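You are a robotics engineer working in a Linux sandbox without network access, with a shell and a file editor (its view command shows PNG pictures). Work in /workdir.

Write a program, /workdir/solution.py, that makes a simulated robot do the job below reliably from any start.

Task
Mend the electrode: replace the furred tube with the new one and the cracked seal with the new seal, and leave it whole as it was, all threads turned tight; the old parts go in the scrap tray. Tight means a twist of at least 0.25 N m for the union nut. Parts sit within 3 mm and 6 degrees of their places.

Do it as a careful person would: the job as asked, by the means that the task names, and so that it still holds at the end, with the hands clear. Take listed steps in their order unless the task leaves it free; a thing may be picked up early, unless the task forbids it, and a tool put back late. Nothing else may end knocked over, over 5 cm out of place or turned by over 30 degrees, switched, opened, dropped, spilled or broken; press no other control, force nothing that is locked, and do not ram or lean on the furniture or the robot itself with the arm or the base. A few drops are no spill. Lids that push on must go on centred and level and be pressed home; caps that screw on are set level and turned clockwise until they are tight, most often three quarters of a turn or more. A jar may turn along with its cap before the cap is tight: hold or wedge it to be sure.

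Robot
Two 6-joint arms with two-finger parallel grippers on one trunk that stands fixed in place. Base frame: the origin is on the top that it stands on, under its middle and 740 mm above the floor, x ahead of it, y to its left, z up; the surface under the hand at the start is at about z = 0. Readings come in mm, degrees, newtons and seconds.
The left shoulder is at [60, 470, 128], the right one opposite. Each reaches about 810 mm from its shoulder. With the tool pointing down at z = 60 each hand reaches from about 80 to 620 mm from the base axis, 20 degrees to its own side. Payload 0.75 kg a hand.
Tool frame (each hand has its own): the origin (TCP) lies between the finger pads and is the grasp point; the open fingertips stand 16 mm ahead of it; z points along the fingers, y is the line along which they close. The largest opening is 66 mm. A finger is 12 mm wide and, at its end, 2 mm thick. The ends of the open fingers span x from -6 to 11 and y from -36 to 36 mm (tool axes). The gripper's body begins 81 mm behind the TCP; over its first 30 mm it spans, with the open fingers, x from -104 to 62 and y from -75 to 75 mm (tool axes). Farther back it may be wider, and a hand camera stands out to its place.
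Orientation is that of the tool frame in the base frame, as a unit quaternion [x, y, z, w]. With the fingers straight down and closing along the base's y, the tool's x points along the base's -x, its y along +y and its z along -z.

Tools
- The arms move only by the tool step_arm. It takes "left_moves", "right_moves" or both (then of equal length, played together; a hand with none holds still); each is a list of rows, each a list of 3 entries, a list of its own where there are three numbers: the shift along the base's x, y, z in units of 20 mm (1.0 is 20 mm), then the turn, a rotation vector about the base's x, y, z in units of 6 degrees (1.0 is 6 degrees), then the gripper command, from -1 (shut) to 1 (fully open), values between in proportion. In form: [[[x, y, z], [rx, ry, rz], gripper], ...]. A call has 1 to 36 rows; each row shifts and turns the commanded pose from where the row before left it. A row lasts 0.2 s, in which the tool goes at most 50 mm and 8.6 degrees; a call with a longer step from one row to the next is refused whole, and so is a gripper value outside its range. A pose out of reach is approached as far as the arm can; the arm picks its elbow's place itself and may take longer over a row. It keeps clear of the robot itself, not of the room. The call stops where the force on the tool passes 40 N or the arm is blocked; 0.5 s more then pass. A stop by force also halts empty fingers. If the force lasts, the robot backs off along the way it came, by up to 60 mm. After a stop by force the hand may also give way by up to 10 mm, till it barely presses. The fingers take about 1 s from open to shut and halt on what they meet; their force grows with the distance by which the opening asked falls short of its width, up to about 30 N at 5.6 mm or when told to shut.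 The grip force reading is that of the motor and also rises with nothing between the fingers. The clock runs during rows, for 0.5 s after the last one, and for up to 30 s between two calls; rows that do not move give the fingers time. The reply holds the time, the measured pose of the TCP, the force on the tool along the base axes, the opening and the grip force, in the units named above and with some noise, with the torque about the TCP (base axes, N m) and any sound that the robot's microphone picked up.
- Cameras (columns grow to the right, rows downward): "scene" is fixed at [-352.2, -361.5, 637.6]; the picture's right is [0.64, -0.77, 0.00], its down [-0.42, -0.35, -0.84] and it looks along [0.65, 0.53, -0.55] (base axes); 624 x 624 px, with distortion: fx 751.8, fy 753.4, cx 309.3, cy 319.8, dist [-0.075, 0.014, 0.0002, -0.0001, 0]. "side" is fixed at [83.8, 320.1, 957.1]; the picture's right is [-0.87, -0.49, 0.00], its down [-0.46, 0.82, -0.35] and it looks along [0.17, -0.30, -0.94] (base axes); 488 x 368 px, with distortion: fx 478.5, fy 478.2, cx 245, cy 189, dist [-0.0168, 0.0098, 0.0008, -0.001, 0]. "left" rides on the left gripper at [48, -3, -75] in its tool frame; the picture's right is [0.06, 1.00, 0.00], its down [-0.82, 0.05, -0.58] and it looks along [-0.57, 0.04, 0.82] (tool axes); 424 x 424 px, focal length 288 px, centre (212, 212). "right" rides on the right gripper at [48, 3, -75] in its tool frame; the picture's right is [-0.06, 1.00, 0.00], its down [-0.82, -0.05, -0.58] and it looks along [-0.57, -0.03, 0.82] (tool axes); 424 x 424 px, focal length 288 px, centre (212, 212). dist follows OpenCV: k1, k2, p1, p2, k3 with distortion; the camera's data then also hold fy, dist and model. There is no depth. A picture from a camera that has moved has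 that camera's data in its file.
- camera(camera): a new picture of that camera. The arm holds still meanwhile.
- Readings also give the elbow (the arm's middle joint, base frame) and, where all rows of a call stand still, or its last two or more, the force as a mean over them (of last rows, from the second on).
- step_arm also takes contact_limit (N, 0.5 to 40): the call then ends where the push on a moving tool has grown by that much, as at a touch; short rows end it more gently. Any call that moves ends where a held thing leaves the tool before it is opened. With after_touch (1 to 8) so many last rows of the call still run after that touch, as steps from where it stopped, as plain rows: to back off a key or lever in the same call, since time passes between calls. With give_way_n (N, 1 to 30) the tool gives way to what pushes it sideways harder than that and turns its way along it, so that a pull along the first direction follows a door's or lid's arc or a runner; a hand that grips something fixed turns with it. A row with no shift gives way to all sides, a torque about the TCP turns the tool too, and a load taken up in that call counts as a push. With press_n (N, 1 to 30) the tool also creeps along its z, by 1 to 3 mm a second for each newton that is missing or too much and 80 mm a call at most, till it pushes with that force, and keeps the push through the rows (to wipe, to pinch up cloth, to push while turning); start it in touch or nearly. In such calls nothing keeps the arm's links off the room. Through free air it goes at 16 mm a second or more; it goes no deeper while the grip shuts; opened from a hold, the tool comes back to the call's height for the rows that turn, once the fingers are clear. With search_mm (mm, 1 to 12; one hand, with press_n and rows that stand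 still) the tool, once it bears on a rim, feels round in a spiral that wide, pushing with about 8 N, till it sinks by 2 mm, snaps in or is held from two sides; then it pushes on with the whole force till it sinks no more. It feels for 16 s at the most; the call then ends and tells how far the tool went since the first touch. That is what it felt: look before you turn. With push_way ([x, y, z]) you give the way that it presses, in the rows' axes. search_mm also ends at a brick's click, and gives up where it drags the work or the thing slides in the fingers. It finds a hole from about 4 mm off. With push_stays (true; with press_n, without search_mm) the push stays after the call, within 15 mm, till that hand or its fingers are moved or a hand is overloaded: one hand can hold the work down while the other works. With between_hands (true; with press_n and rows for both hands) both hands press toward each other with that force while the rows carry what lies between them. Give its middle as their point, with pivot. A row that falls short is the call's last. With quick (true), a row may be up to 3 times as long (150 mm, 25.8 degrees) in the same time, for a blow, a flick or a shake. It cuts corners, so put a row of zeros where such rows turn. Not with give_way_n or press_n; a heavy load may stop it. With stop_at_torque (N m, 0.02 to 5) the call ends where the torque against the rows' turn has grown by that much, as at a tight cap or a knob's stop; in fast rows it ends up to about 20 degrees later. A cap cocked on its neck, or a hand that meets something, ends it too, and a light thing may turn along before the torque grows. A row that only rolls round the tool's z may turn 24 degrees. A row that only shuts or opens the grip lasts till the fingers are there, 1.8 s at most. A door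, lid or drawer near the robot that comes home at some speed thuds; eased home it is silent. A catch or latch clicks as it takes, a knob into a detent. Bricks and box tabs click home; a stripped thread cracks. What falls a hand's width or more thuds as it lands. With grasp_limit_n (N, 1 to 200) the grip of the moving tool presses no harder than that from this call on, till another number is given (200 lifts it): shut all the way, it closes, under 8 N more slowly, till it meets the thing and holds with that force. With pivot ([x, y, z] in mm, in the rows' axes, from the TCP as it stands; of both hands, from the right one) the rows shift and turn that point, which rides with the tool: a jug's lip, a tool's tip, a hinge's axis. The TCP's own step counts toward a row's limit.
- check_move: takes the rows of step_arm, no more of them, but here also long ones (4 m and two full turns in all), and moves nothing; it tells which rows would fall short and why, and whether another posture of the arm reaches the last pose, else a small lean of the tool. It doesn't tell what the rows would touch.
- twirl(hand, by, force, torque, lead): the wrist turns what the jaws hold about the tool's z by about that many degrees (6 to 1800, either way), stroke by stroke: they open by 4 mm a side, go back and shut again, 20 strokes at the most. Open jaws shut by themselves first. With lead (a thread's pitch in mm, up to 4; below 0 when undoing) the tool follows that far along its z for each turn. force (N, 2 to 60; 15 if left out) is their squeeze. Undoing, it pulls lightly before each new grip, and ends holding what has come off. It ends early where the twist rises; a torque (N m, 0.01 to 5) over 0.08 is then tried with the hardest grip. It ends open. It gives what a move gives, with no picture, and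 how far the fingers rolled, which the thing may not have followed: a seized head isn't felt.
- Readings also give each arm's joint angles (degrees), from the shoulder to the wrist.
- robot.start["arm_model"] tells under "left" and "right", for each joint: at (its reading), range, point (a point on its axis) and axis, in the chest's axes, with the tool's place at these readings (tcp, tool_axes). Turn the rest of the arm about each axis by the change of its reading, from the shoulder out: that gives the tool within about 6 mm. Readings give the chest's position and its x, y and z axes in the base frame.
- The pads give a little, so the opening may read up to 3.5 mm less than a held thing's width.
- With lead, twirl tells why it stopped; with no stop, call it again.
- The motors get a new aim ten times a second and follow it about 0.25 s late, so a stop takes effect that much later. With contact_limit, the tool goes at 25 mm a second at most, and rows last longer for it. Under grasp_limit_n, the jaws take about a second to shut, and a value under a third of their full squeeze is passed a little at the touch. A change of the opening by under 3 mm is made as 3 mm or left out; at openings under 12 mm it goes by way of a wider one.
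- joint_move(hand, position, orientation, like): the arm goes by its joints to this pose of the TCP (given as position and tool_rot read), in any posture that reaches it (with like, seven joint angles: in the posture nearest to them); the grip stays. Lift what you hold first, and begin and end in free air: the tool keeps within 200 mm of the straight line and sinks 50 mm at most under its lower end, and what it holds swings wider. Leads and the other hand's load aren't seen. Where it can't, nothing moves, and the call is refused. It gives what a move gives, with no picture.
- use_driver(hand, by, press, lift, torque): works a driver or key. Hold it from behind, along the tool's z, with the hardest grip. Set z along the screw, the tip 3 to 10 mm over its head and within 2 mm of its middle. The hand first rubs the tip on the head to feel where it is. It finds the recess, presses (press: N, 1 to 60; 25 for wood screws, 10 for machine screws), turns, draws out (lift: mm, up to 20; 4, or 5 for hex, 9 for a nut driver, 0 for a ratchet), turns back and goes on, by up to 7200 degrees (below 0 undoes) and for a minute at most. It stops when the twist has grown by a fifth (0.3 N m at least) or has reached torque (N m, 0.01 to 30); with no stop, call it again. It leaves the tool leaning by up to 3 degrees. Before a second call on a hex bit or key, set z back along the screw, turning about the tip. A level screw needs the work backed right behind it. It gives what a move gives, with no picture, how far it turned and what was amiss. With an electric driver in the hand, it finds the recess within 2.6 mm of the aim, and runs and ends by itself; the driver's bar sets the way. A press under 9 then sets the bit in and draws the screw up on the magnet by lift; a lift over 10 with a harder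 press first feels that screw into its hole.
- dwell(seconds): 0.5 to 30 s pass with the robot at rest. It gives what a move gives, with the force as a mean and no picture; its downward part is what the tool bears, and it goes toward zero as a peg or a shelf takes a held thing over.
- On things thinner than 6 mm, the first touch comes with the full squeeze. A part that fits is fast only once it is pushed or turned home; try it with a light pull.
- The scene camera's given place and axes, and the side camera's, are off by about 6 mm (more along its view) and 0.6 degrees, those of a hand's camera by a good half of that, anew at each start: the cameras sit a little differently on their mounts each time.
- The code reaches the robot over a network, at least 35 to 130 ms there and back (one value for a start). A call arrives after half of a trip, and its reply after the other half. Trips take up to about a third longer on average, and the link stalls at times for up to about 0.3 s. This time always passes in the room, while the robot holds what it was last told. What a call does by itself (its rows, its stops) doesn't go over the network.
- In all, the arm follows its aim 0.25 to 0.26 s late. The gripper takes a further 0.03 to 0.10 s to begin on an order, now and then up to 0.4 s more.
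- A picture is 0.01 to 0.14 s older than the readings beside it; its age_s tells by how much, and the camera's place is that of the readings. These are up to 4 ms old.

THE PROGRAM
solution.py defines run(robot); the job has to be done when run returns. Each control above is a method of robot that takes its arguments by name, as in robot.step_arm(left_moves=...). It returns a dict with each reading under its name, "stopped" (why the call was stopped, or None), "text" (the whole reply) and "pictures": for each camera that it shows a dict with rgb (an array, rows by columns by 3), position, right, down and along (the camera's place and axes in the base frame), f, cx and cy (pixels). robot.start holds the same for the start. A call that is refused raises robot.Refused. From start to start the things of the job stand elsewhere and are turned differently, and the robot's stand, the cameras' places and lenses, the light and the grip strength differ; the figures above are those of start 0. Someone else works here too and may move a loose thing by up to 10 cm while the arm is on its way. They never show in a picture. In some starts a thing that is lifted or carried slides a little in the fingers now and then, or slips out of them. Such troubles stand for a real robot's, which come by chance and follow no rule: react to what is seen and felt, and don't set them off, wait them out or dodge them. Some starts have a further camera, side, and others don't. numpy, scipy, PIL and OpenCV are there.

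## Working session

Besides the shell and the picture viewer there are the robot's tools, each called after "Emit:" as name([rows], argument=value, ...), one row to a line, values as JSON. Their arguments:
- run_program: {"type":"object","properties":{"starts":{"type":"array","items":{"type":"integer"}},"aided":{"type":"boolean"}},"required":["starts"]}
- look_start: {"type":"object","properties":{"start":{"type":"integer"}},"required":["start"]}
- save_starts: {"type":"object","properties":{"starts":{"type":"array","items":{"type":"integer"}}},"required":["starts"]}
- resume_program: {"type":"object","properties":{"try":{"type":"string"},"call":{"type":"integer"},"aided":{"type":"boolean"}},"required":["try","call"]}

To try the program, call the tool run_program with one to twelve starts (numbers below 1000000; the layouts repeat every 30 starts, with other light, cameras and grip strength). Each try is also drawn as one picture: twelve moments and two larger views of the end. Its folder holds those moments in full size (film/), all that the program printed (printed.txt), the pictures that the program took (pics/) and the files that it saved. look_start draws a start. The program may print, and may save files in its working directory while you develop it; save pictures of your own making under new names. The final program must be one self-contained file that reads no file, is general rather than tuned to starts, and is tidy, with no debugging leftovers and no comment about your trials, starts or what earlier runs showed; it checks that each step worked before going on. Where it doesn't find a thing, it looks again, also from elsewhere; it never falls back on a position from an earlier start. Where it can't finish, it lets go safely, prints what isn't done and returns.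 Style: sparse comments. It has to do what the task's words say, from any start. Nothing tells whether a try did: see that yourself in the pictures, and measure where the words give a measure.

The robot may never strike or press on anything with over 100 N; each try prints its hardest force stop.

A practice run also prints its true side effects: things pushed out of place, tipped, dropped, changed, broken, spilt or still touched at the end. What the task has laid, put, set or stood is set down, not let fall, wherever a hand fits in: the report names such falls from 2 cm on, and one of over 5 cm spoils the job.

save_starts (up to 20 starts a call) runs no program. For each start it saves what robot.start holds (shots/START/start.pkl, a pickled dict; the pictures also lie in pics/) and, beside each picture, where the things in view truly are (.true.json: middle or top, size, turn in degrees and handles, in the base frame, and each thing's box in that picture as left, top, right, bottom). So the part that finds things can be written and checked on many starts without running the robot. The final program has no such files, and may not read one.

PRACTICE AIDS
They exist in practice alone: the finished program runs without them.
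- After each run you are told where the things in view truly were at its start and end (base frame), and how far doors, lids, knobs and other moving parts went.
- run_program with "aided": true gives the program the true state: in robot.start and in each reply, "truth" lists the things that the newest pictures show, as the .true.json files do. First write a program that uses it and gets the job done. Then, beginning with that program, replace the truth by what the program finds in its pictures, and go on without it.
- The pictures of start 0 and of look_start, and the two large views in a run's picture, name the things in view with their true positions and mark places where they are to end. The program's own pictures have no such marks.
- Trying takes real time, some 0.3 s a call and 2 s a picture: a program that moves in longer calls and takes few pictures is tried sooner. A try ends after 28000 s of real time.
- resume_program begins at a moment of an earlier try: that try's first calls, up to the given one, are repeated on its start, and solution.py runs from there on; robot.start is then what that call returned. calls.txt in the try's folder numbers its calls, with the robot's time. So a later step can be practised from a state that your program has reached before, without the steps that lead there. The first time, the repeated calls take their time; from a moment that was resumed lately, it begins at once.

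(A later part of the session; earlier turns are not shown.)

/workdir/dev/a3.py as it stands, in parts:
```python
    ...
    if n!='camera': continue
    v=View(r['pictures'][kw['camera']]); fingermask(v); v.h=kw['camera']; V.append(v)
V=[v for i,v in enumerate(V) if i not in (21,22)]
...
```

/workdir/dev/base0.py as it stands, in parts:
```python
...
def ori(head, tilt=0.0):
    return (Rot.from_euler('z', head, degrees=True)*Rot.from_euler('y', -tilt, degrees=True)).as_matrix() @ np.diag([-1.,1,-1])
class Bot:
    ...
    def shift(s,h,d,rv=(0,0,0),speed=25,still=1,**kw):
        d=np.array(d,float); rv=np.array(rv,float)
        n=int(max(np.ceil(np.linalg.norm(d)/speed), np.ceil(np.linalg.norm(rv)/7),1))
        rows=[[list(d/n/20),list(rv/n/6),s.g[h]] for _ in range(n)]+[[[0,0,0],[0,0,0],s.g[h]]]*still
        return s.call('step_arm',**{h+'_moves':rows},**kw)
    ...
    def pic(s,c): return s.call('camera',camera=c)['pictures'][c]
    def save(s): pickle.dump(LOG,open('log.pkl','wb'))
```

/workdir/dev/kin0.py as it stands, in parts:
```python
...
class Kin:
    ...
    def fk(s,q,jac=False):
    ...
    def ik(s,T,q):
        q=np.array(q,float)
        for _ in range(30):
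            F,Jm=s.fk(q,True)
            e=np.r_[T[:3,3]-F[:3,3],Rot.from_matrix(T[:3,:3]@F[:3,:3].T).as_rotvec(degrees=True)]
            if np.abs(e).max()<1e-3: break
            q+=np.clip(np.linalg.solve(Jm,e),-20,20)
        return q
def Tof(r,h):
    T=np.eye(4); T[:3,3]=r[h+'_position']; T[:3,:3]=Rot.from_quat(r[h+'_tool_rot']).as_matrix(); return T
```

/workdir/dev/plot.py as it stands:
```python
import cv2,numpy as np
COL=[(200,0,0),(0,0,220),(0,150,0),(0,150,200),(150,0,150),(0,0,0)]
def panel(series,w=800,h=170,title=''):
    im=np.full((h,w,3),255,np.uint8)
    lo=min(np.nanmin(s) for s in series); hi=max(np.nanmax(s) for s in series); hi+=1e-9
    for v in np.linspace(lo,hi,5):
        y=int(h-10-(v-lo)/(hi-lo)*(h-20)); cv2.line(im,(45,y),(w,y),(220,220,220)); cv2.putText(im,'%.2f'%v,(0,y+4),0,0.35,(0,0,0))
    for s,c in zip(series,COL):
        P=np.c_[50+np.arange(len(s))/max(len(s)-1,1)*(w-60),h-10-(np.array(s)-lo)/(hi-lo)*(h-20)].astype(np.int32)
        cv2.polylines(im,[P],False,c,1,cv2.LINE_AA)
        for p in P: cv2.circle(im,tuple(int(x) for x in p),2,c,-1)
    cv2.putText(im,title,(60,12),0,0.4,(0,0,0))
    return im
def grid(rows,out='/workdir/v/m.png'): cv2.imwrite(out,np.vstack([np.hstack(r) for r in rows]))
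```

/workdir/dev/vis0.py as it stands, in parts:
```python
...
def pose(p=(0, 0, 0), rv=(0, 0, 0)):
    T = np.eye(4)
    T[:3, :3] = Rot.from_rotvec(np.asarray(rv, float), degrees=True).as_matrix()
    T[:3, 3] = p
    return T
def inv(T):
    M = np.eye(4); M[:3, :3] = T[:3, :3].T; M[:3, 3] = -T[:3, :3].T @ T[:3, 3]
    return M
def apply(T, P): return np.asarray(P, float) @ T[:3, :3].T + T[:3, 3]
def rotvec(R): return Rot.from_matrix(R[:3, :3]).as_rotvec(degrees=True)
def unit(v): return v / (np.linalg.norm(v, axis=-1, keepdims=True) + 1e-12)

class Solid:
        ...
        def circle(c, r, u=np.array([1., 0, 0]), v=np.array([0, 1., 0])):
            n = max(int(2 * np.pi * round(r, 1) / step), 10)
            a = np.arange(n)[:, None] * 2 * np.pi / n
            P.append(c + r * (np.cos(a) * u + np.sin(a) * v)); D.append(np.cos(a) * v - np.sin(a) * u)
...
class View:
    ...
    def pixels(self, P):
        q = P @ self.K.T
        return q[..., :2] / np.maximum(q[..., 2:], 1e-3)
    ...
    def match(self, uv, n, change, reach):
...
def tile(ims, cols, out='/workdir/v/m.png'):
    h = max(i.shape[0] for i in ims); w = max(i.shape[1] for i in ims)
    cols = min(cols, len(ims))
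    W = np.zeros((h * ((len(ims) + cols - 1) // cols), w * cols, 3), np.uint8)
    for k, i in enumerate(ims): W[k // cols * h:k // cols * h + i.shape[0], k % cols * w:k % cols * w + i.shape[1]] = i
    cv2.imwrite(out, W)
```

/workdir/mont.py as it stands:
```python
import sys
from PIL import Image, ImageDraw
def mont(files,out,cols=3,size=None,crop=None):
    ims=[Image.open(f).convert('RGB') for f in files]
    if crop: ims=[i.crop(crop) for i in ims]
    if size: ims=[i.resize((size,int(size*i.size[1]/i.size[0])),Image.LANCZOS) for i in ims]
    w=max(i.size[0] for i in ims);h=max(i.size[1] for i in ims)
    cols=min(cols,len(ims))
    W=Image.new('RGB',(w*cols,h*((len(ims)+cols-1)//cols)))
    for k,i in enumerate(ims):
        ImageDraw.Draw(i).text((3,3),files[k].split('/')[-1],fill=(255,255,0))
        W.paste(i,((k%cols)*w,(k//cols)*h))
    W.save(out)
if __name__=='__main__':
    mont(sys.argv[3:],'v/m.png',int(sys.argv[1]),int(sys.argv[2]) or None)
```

View /workdir/v/m.png

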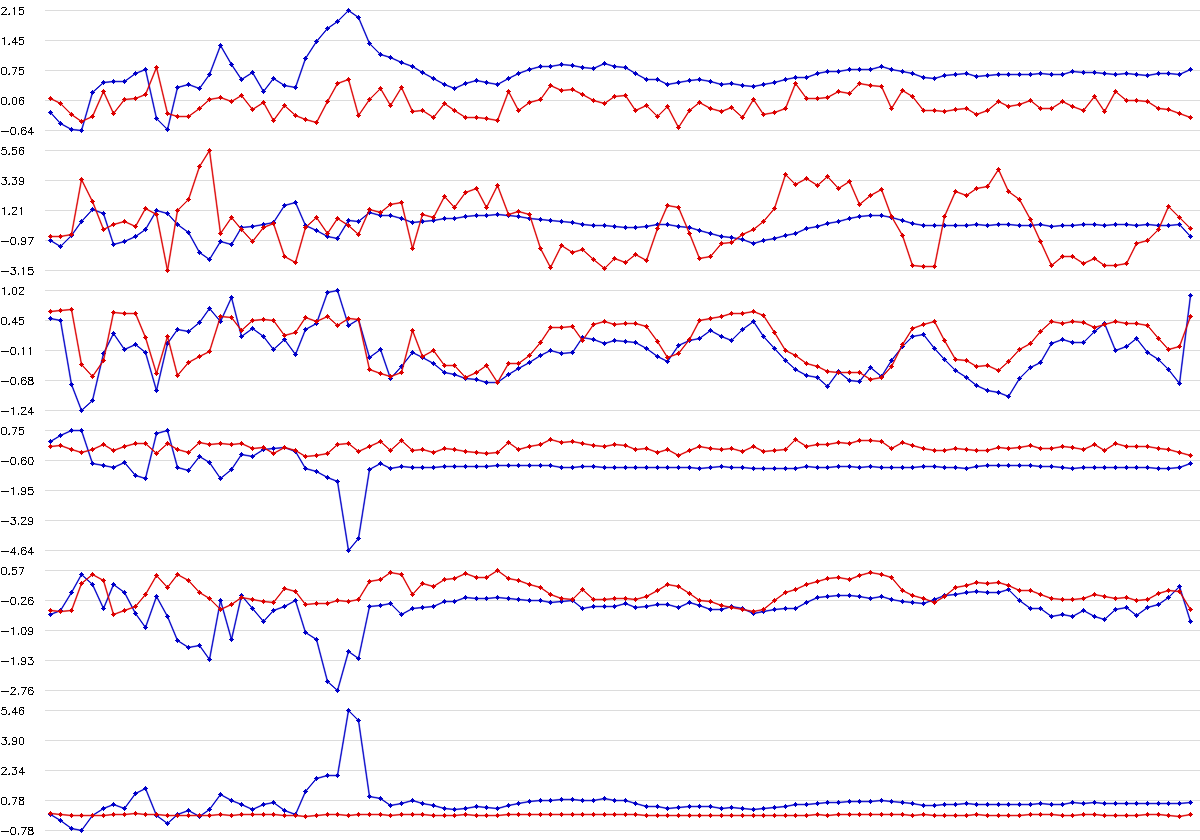

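```bash
cd /workdir; cat > dev/e2.py <<'E'
def run(robot):
    b=Bot(robot); h='left'; K=Kin(robot.start,h)
    try:
        C=Tof(robot.start,h)
        def to(T,still=0):
            nonlocal C
            b.shift(h,T[:3,3]-C[:3,3],Rot.from_matrix(T[:3,:3]@C[:3,:3].T).as_rotvec(degrees=True),still=still); C=T.copy()
        A=np.eye(4); A[:3,:3]=ori(-68); A[:3,3]=(210,100,240)
        to(A,2)
        q=K.ik(A,np.array(b.last['left_joint angles'])[J])
        for k in list(range(1,6))+list(range(4,-6,-1))+list(range(-4,1)):
            to(K.fk(q+np.array([0.3,0.4,0.4,0.4,0.4,0.4])*k),0)
        for rep in range(2):
            for ax in range(3):
                for s in (40,-30):
                    B=A.copy(); B[ax,3]+=s; to(B); to(A); b.shift(h,(0,0,0),still=3)
        B=A.copy(); B[:3,3]=(150,330,200); B[:3,:3]=ori(-100,-15); to(B)
        for w in (66,48,35,20,9,0):
            b.g[h]=w/33-1; b.shift(h,(0,0,0),still=4); b.pic(h)
        to(A); b.shift(h,(0,0,0),still=3)
    finally: b.save()
E
cat dev/base0.py dev/kin0.py dev/e2.py > solution.py
```

```text
(no output)
```

Emit:
run_program(starts=[0,26], aided=true)

```text
start 0: the program ran to its end; ended at 74 s after 72 calls; force stops 0; side effects: none; picture: runs/005_start0/film.png
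truly, at the start (base frame, mm): new tube middle [190.0, -62.0, 49.0], turned -90.0 degrees; new seal middle [190.0, -112.0, 17.0], turned -90.0 degrees; electrode shank middle [210.0, 100.0, 113.0], turned -90.0 degrees; spatter guard middle [210.0, 100.0, 122.0], turned -90.0 degrees; union nut middle [210.0, 100.0, 91.0], turned -90.0 degrees; electrode tip middle [210.0, 100.0, 162.0], turned -90.0 degrees; scrap tray top [320.0, -100.0, 4.0], turned -90.0 degrees; electrode holder middle [210.0, 100.0, 43.0], turned -90.0 degrees; scrap tray middle [320.0, -100.0, 13.0], turned -90.0 degrees; leaflet middle [540.0, 79.0, 133.0], turned -103.0 degrees
truly, at the end (base frame, mm): new tube middle [190.0, -62.0, 49.0], turned -90.0 degrees; new seal middle [190.0, -112.0, 17.0], turned -90.0 degrees; electrode shank middle [210.0, 100.0, 113.0], turned -90.0 degrees; spatter guard middle [210.0, 100.0, 122.0], turned -90.0 degrees; union nut middle [210.0, 100.0, 91.0], turned -90.0 degrees; electrode tip middle [210.0, 100.0, 162.0], turned -90.0 degrees; scrap tray top [320.0, -100.0, 4.0], turned -90.0 degrees; electrode holder middle [210.0, 100.0, 43.0], turned -90.0 degrees; scrap tray middle [320.0, -100.0, 13.0], turned -90.0 degrees; leaflet middle [540.0, 79.0, 133.0], turned -103.0 degrees

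start 26: the program ran to its end; ended at 81 s after 72 calls; force stops 0; side effects: none; picture: runs/005_start26/film.png
truly, at the start (base frame, mm): new tube middle [190.0, -62.0, 49.0], turned -90.0 degrees; new seal middle [190.0, -112.0, 17.0], turned -90.0 degrees; electrode shank middle [210.0, 100.0, 113.0], turned -90.0 degrees; spatter guard middle [210.0, 100.0, 122.0], turned -90.0 degrees; union nut middle [210.0, 100.0, 91.0], turned -90.0 degrees; electrode tip middle [210.0, 100.0, 162.0], turned -90.0 degrees; scrap tray top [320.0, -100.0, 4.0], turned -90.0 degrees; scrap tray middle [320.0, -100.0, 13.0], turned -90.0 degrees; electrode holder middle [210.0, 100.0, 43.0], turned -90.0 degrees; leaflet middle [560.0, 16.0, 133.0], turned -84.0 degrees
truly, at the end (base frame, mm): new tube middle [190.0, -62.0, 49.0], turned -90.0 degrees; new seal middle [190.0, -112.0, 17.0], turned -90.0 degrees; electrode shank middle [210.0, 100.0, 113.0], turned -90.0 degrees; spatter guard middle [210.0, 100.0, 122.0], turned -90.0 degrees; union nut middle [210.0, 100.0, 91.0], turned -90.0 degrees; electrode tip middle [210.0, 100.0, 162.0], turned -90.0 degrees; scrap tray top [320.0, -100.0, 4.0], turned -90.0 degrees; electrode holder middle [210.0, 100.0, 43.0], turned -90.0 degrees; scrap tray middle [320.0, -100.0, 13.0], turned -90.0 degrees; leaflet middle [560.0, 16.0, 133.0], turned -84.0 degrees
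```

```bash
cd /workdir; cat > dev/a1.py <<'E'
import pickle,sys
from kin0 import *
from plot import *
rows=[[] for j in range(6)]
for f in sys.argv[1:]:
    L=pickle.load(open(f,'rb')); st=L[0][2]
    h='left'; K=Kin(st,h); C=Tof(st,h); out=[]; ee=[]
    for n,kw,r in L[1:]:
        if n!='step_arm' or h+'_moves' not in kw: continue
        for row in kw[h+'_moves']:
            C[:3,3]+=np.array(row[0])*20; C[:3,:3]=Rot.from_rotvec(np.array(row[1])*6,degrees=True).as_matrix()@C[:3,:3]
        q=np.array(r[h+'_joint angles'])[J]; T=Tof(r,h)
        qm=K.ik(T,q); qc=K.ik(C,q); Jm=K.fk(qm,True)[1]
        tau=np.degrees(Jm[:3].T)@r[h+'_ft_force']/1000+Jm[3:].T@r[h+'_torque']
        out.append(np.r_[q,qc,-tau,T[:3,3]-C[:3,3]])
    o=np.array(out)
    for j in range(6):
        d=o[:,6+j]-o[:,j]; t=o[:,12+j]
        rows[j].append(panel([d,t/np.abs(t).max()],750,140,'tau max %.2f'%np.abs(t).max()))
    print(o[23:57:3,18:].round(1).tolist(),o[-1,18:])
grid(rows)
E
python3 dev/a1.py runs/005_start*/log.pkl; cp v/m.png v/m1.png; python3 mont.py 6 300 runs/005_start0/pics/0[1-9]*left.png
```

```text
[[38.6, 22.7, 1.3], [34.1, 27.0, 11.2], [35.8, 26.1, 11.0], [36.1, 20.7, 2.7], [37.7, 21.1, 3.0], [37.3, 22.2, 2.8], [39.7, 21.1, 2.9], [32.6, 22.9, 12.5], [35.6, 25.6, 12.5], [35.8, 19.5, 2.3], [37.2, 20.0, 4.4], [36.8, 21.0, -0.8]] [36.7 26.  15. ]
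[[-0.1, 0.2, -9.4], [-3.4, 2.3, -0.4], [-1.4, 4.1, 1.5], [-0.7, -2.7, -8.3], [-1.2, -1.9, -6.6], [-1.8, 0.1, -8.8], [2.7, -0.7, -7.2], [-3.2, 2.3, 2.1], [-0.1, 2.8, 1.4], [0.4, -2.1, -8.5], [-0.3, -2.5, -5.7], [-1.4, -1.9, -8.7]] [-1.   1.5  0.5]
```

View /workdir/v/m1.png

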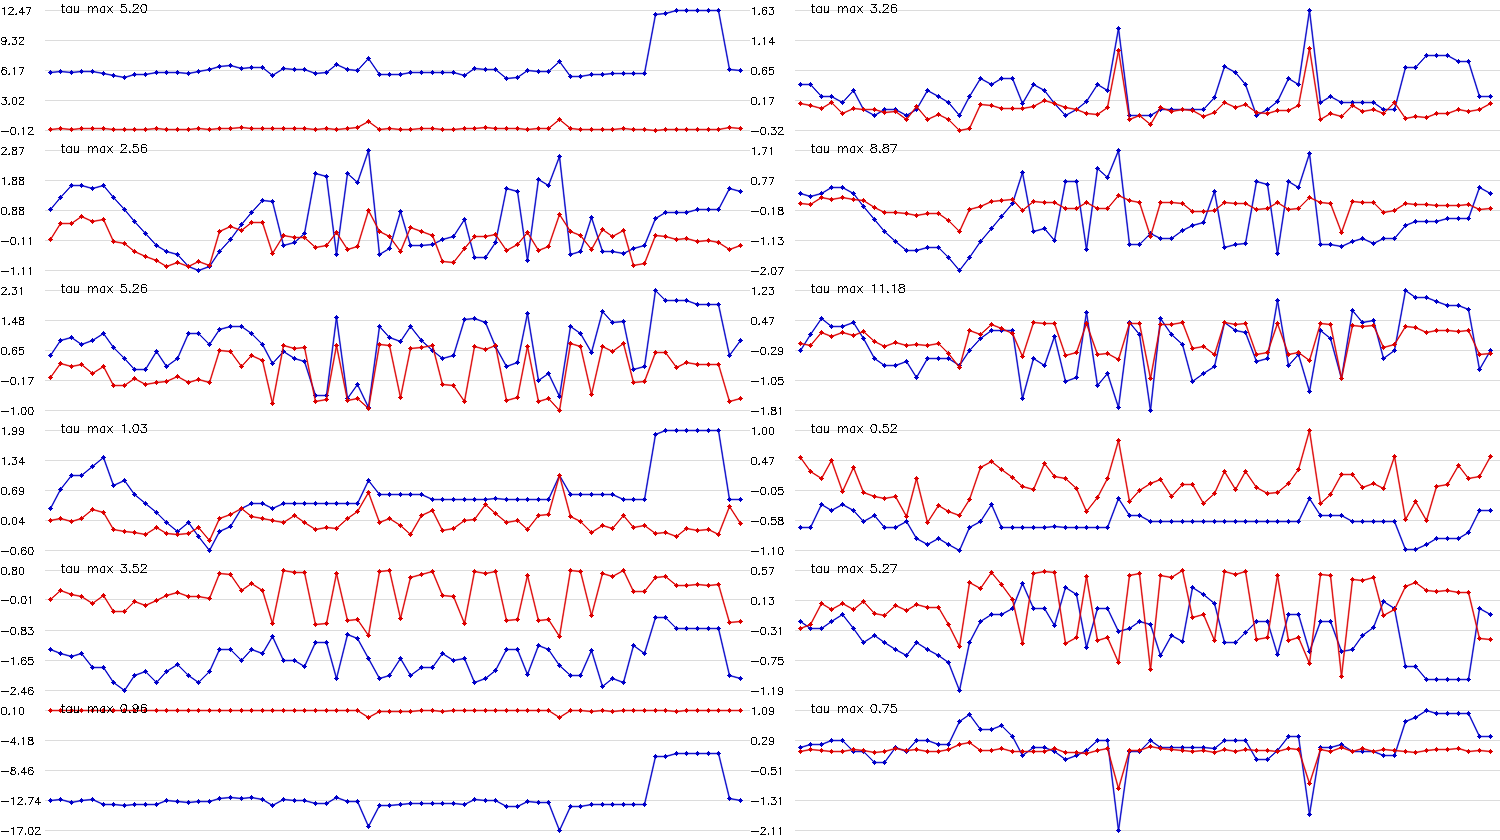

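View /workdir/v/m.png

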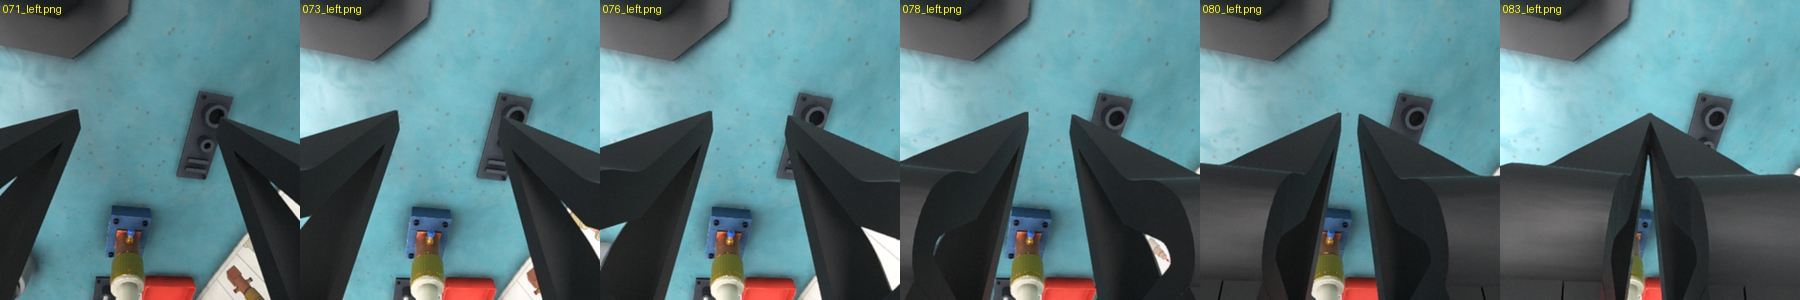

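```bash
cd /workdir/dev; grep -h -v -E "^(clock|left_|right_|chest)" ../runs/005_start0/printed.txt | head -3; cat > a4.py <<'E'
import pickle
from vis0 import *
from kin0 import Tof
from scipy.optimize import least_squares
data=[]; M={'left':[],'right':[]}
for s in range(30):
    d=pickle.load(open(f'/workdir/shots/{s}/start.pkl','rb'))
    for h in M:
        v=View(d['pictures'][h]); X=inv(Tof(d,h))@v.T; M[h].append(np.r_[X[:3,3],rotvec(X)]); data.append((v,h,(s,h),d[h+'_grip_width']))
for h in M: print(h,np.mean(M[h],0).round(3),np.std(M[h],0).round(3))
L=pickle.load(open('/workdir/runs/005_start0/log.pkl','rb')); print([l for l in L[1][2]['text'].split('\n') if not l.startswith(('left_','right_','chest','clock'))])
for s in (0,26):
    L=pickle.load(open(f'/workdir/runs/005_start{s}/log.pkl','rb'))
    for i,(n,kw,r) in enumerate(L):
        if n=='camera':
            w=L[i-1][2]['left_grip_width']; print(w,end=' ')
            if w>15: data.append((View(r['pictures']['left']),'left',(s,'left'),w))
MT={h:pose(np.mean(M[h],0)[:3],np.mean(M[h],0)[3:]) for h in M}
keys=sorted(set(d[2] for d in data)); off={k:np.zeros(6) for k in keys}
V=np.array([[12,46,-14],[6,33,16],[-6,33,16],[-10,33,-38.]])
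def pts(V,w,X):
    P=[];D=[]
    for side in (-1,1):
        U=(V+[0,(w-66)/2,0])*[1,side,1]
        for i,n in ((0,14),(1,6),(2,20)):
            t=np.linspace(0.1,0.9,n)[:,None]; P.append(U[i]+t*(U[i+1]-U[i])); D.append(np.tile(unit(U[i+1]-U[i])*side,(n,1)))
    return apply(inv(X),np.vstack(P)),np.vstack(D)@X[:3,:3]
def Xof(h,o): return pose(o[:3])@MT[h]@pose(rv=o[3:])
for r in (30,20,12,6,4,2,2):
    H=np.zeros((12+6*len(keys),)*2); g=np.zeros(len(H)); E=[]
    for v,h,k,w in data:
        P,D=pts(V,w,Xof(h,off[k])); uv=v.pixels(P); n=unit(v.pixels(P+.1*D)-uv)[:,::-1]*[1,-1]
        n=-n if (n[17]@[1,0])<0 else n
        e,wt=v.match(uv,n,np.tile(unit(np.array([.8,1,1])),(len(P),1)),r); wt=wt*((uv>3)&(uv<420)).all(1)/(1+(e/(0.25*r))**2)
        Jm=[]
        for a in range(18):
            d=np.zeros(18); d[a]=1e-3
            Jm.append(((v.pixels(pts(V+d[:12].reshape(4,3),w,Xof(h,off[k]+d[12:]))[0])-uv)*n).sum(1)/1e-3)
        Jm=np.array(Jm).T; ii=np.r_[np.arange(12),12+6*keys.index(k)+np.arange(6)]
        H[np.ix_(ii,ii)]+=Jm.T@(Jm*wt[:,None]); g[ii]+=Jm.T@(wt*e); E.append(np.abs(e[wt>0]))
    pr=np.r_[np.full(12,.3),np.tile(1/np.array([2,2,2,.25,.25,.25])**2,len(keys))]
    x=np.linalg.solve(H+np.diag(pr),g-pr*np.r_[np.zeros(12),np.concatenate([off[k] for k in keys])])
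    V+=x[:12].reshape(4,3)
    for i,k in enumerate(keys): off[k]=off[k]+x[12+6*i:18+6*i]
    print(r,np.median(np.concatenate(E)).round(2))
print(V.round(2)); O=np.array([off[k] for k in keys]); print(O.std(0).round(2),np.abs(O).max(0).round(2),O[::2].mean(0).round(2),O[1::2].mean(0).round(2),off[(0,'left')].round(2),off[(0,'right')].round(2))
ims=[]
for v,h,k,w in [data[i] for i in (0,5,20,61,63,66)]:
    im=v.rgb[...,::-1].copy()
    for p in v.pixels(pts(V,w,Xof(h,off[k]))[0]): cv2.circle(im,(int(p[0]+.5),int(p[1]+.5)),1,(0,255,255),-1)
    ims.append(im)
tile(ims,3)
E
python3 a4.py
```

```text
left [ 48.21   -2.919 -74.601 -28.115 -26.463  83.641] [0.767 0.687 0.186 0.098 0.065 0.057]
right [ 47.862   3.033 -74.239 -26.86  -28.555  90.226] [0.53  0.514 0.165 0.076 0.074 0.053]
["left joints allow a turn about the tool's z of: [180.0, -160.0]", 'stops so far: 1', 'stopped in row 11 (left hand): the arm was blocked (hand on the other arm); the commanded pose is now the measured one']
65.9 47.9 34.9 20.2 7.9 0.0 65.9 48.1 35.1 20.0 8.1 0.0 30 5.88
20 1.3
12 0.73
6 0.56
4 0.35
2 0.18
2 0.15
[[ 13.82  47.84 -13.3 ]
 [  8.38  33.24  16.27]
 [ -1.59  32.9   15.5 ]
 [-20.18  38.02 -36.74]]
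[2.46 1.53 4.33 0.08 0.09 0.17] [ 5.6   3.82 11.15  0.16  0.23  0.59] [-0.26 -0.5   0.54  0.    0.04  0.04] [ 0.25 -0.33 -0.53 -0.01 -0.06 -0.01] [-0.06  0.2   3.74  0.06  0.1   0.12] [ 2.98 -1.9  -8.47 -0.13  0.01 -0.25]
```

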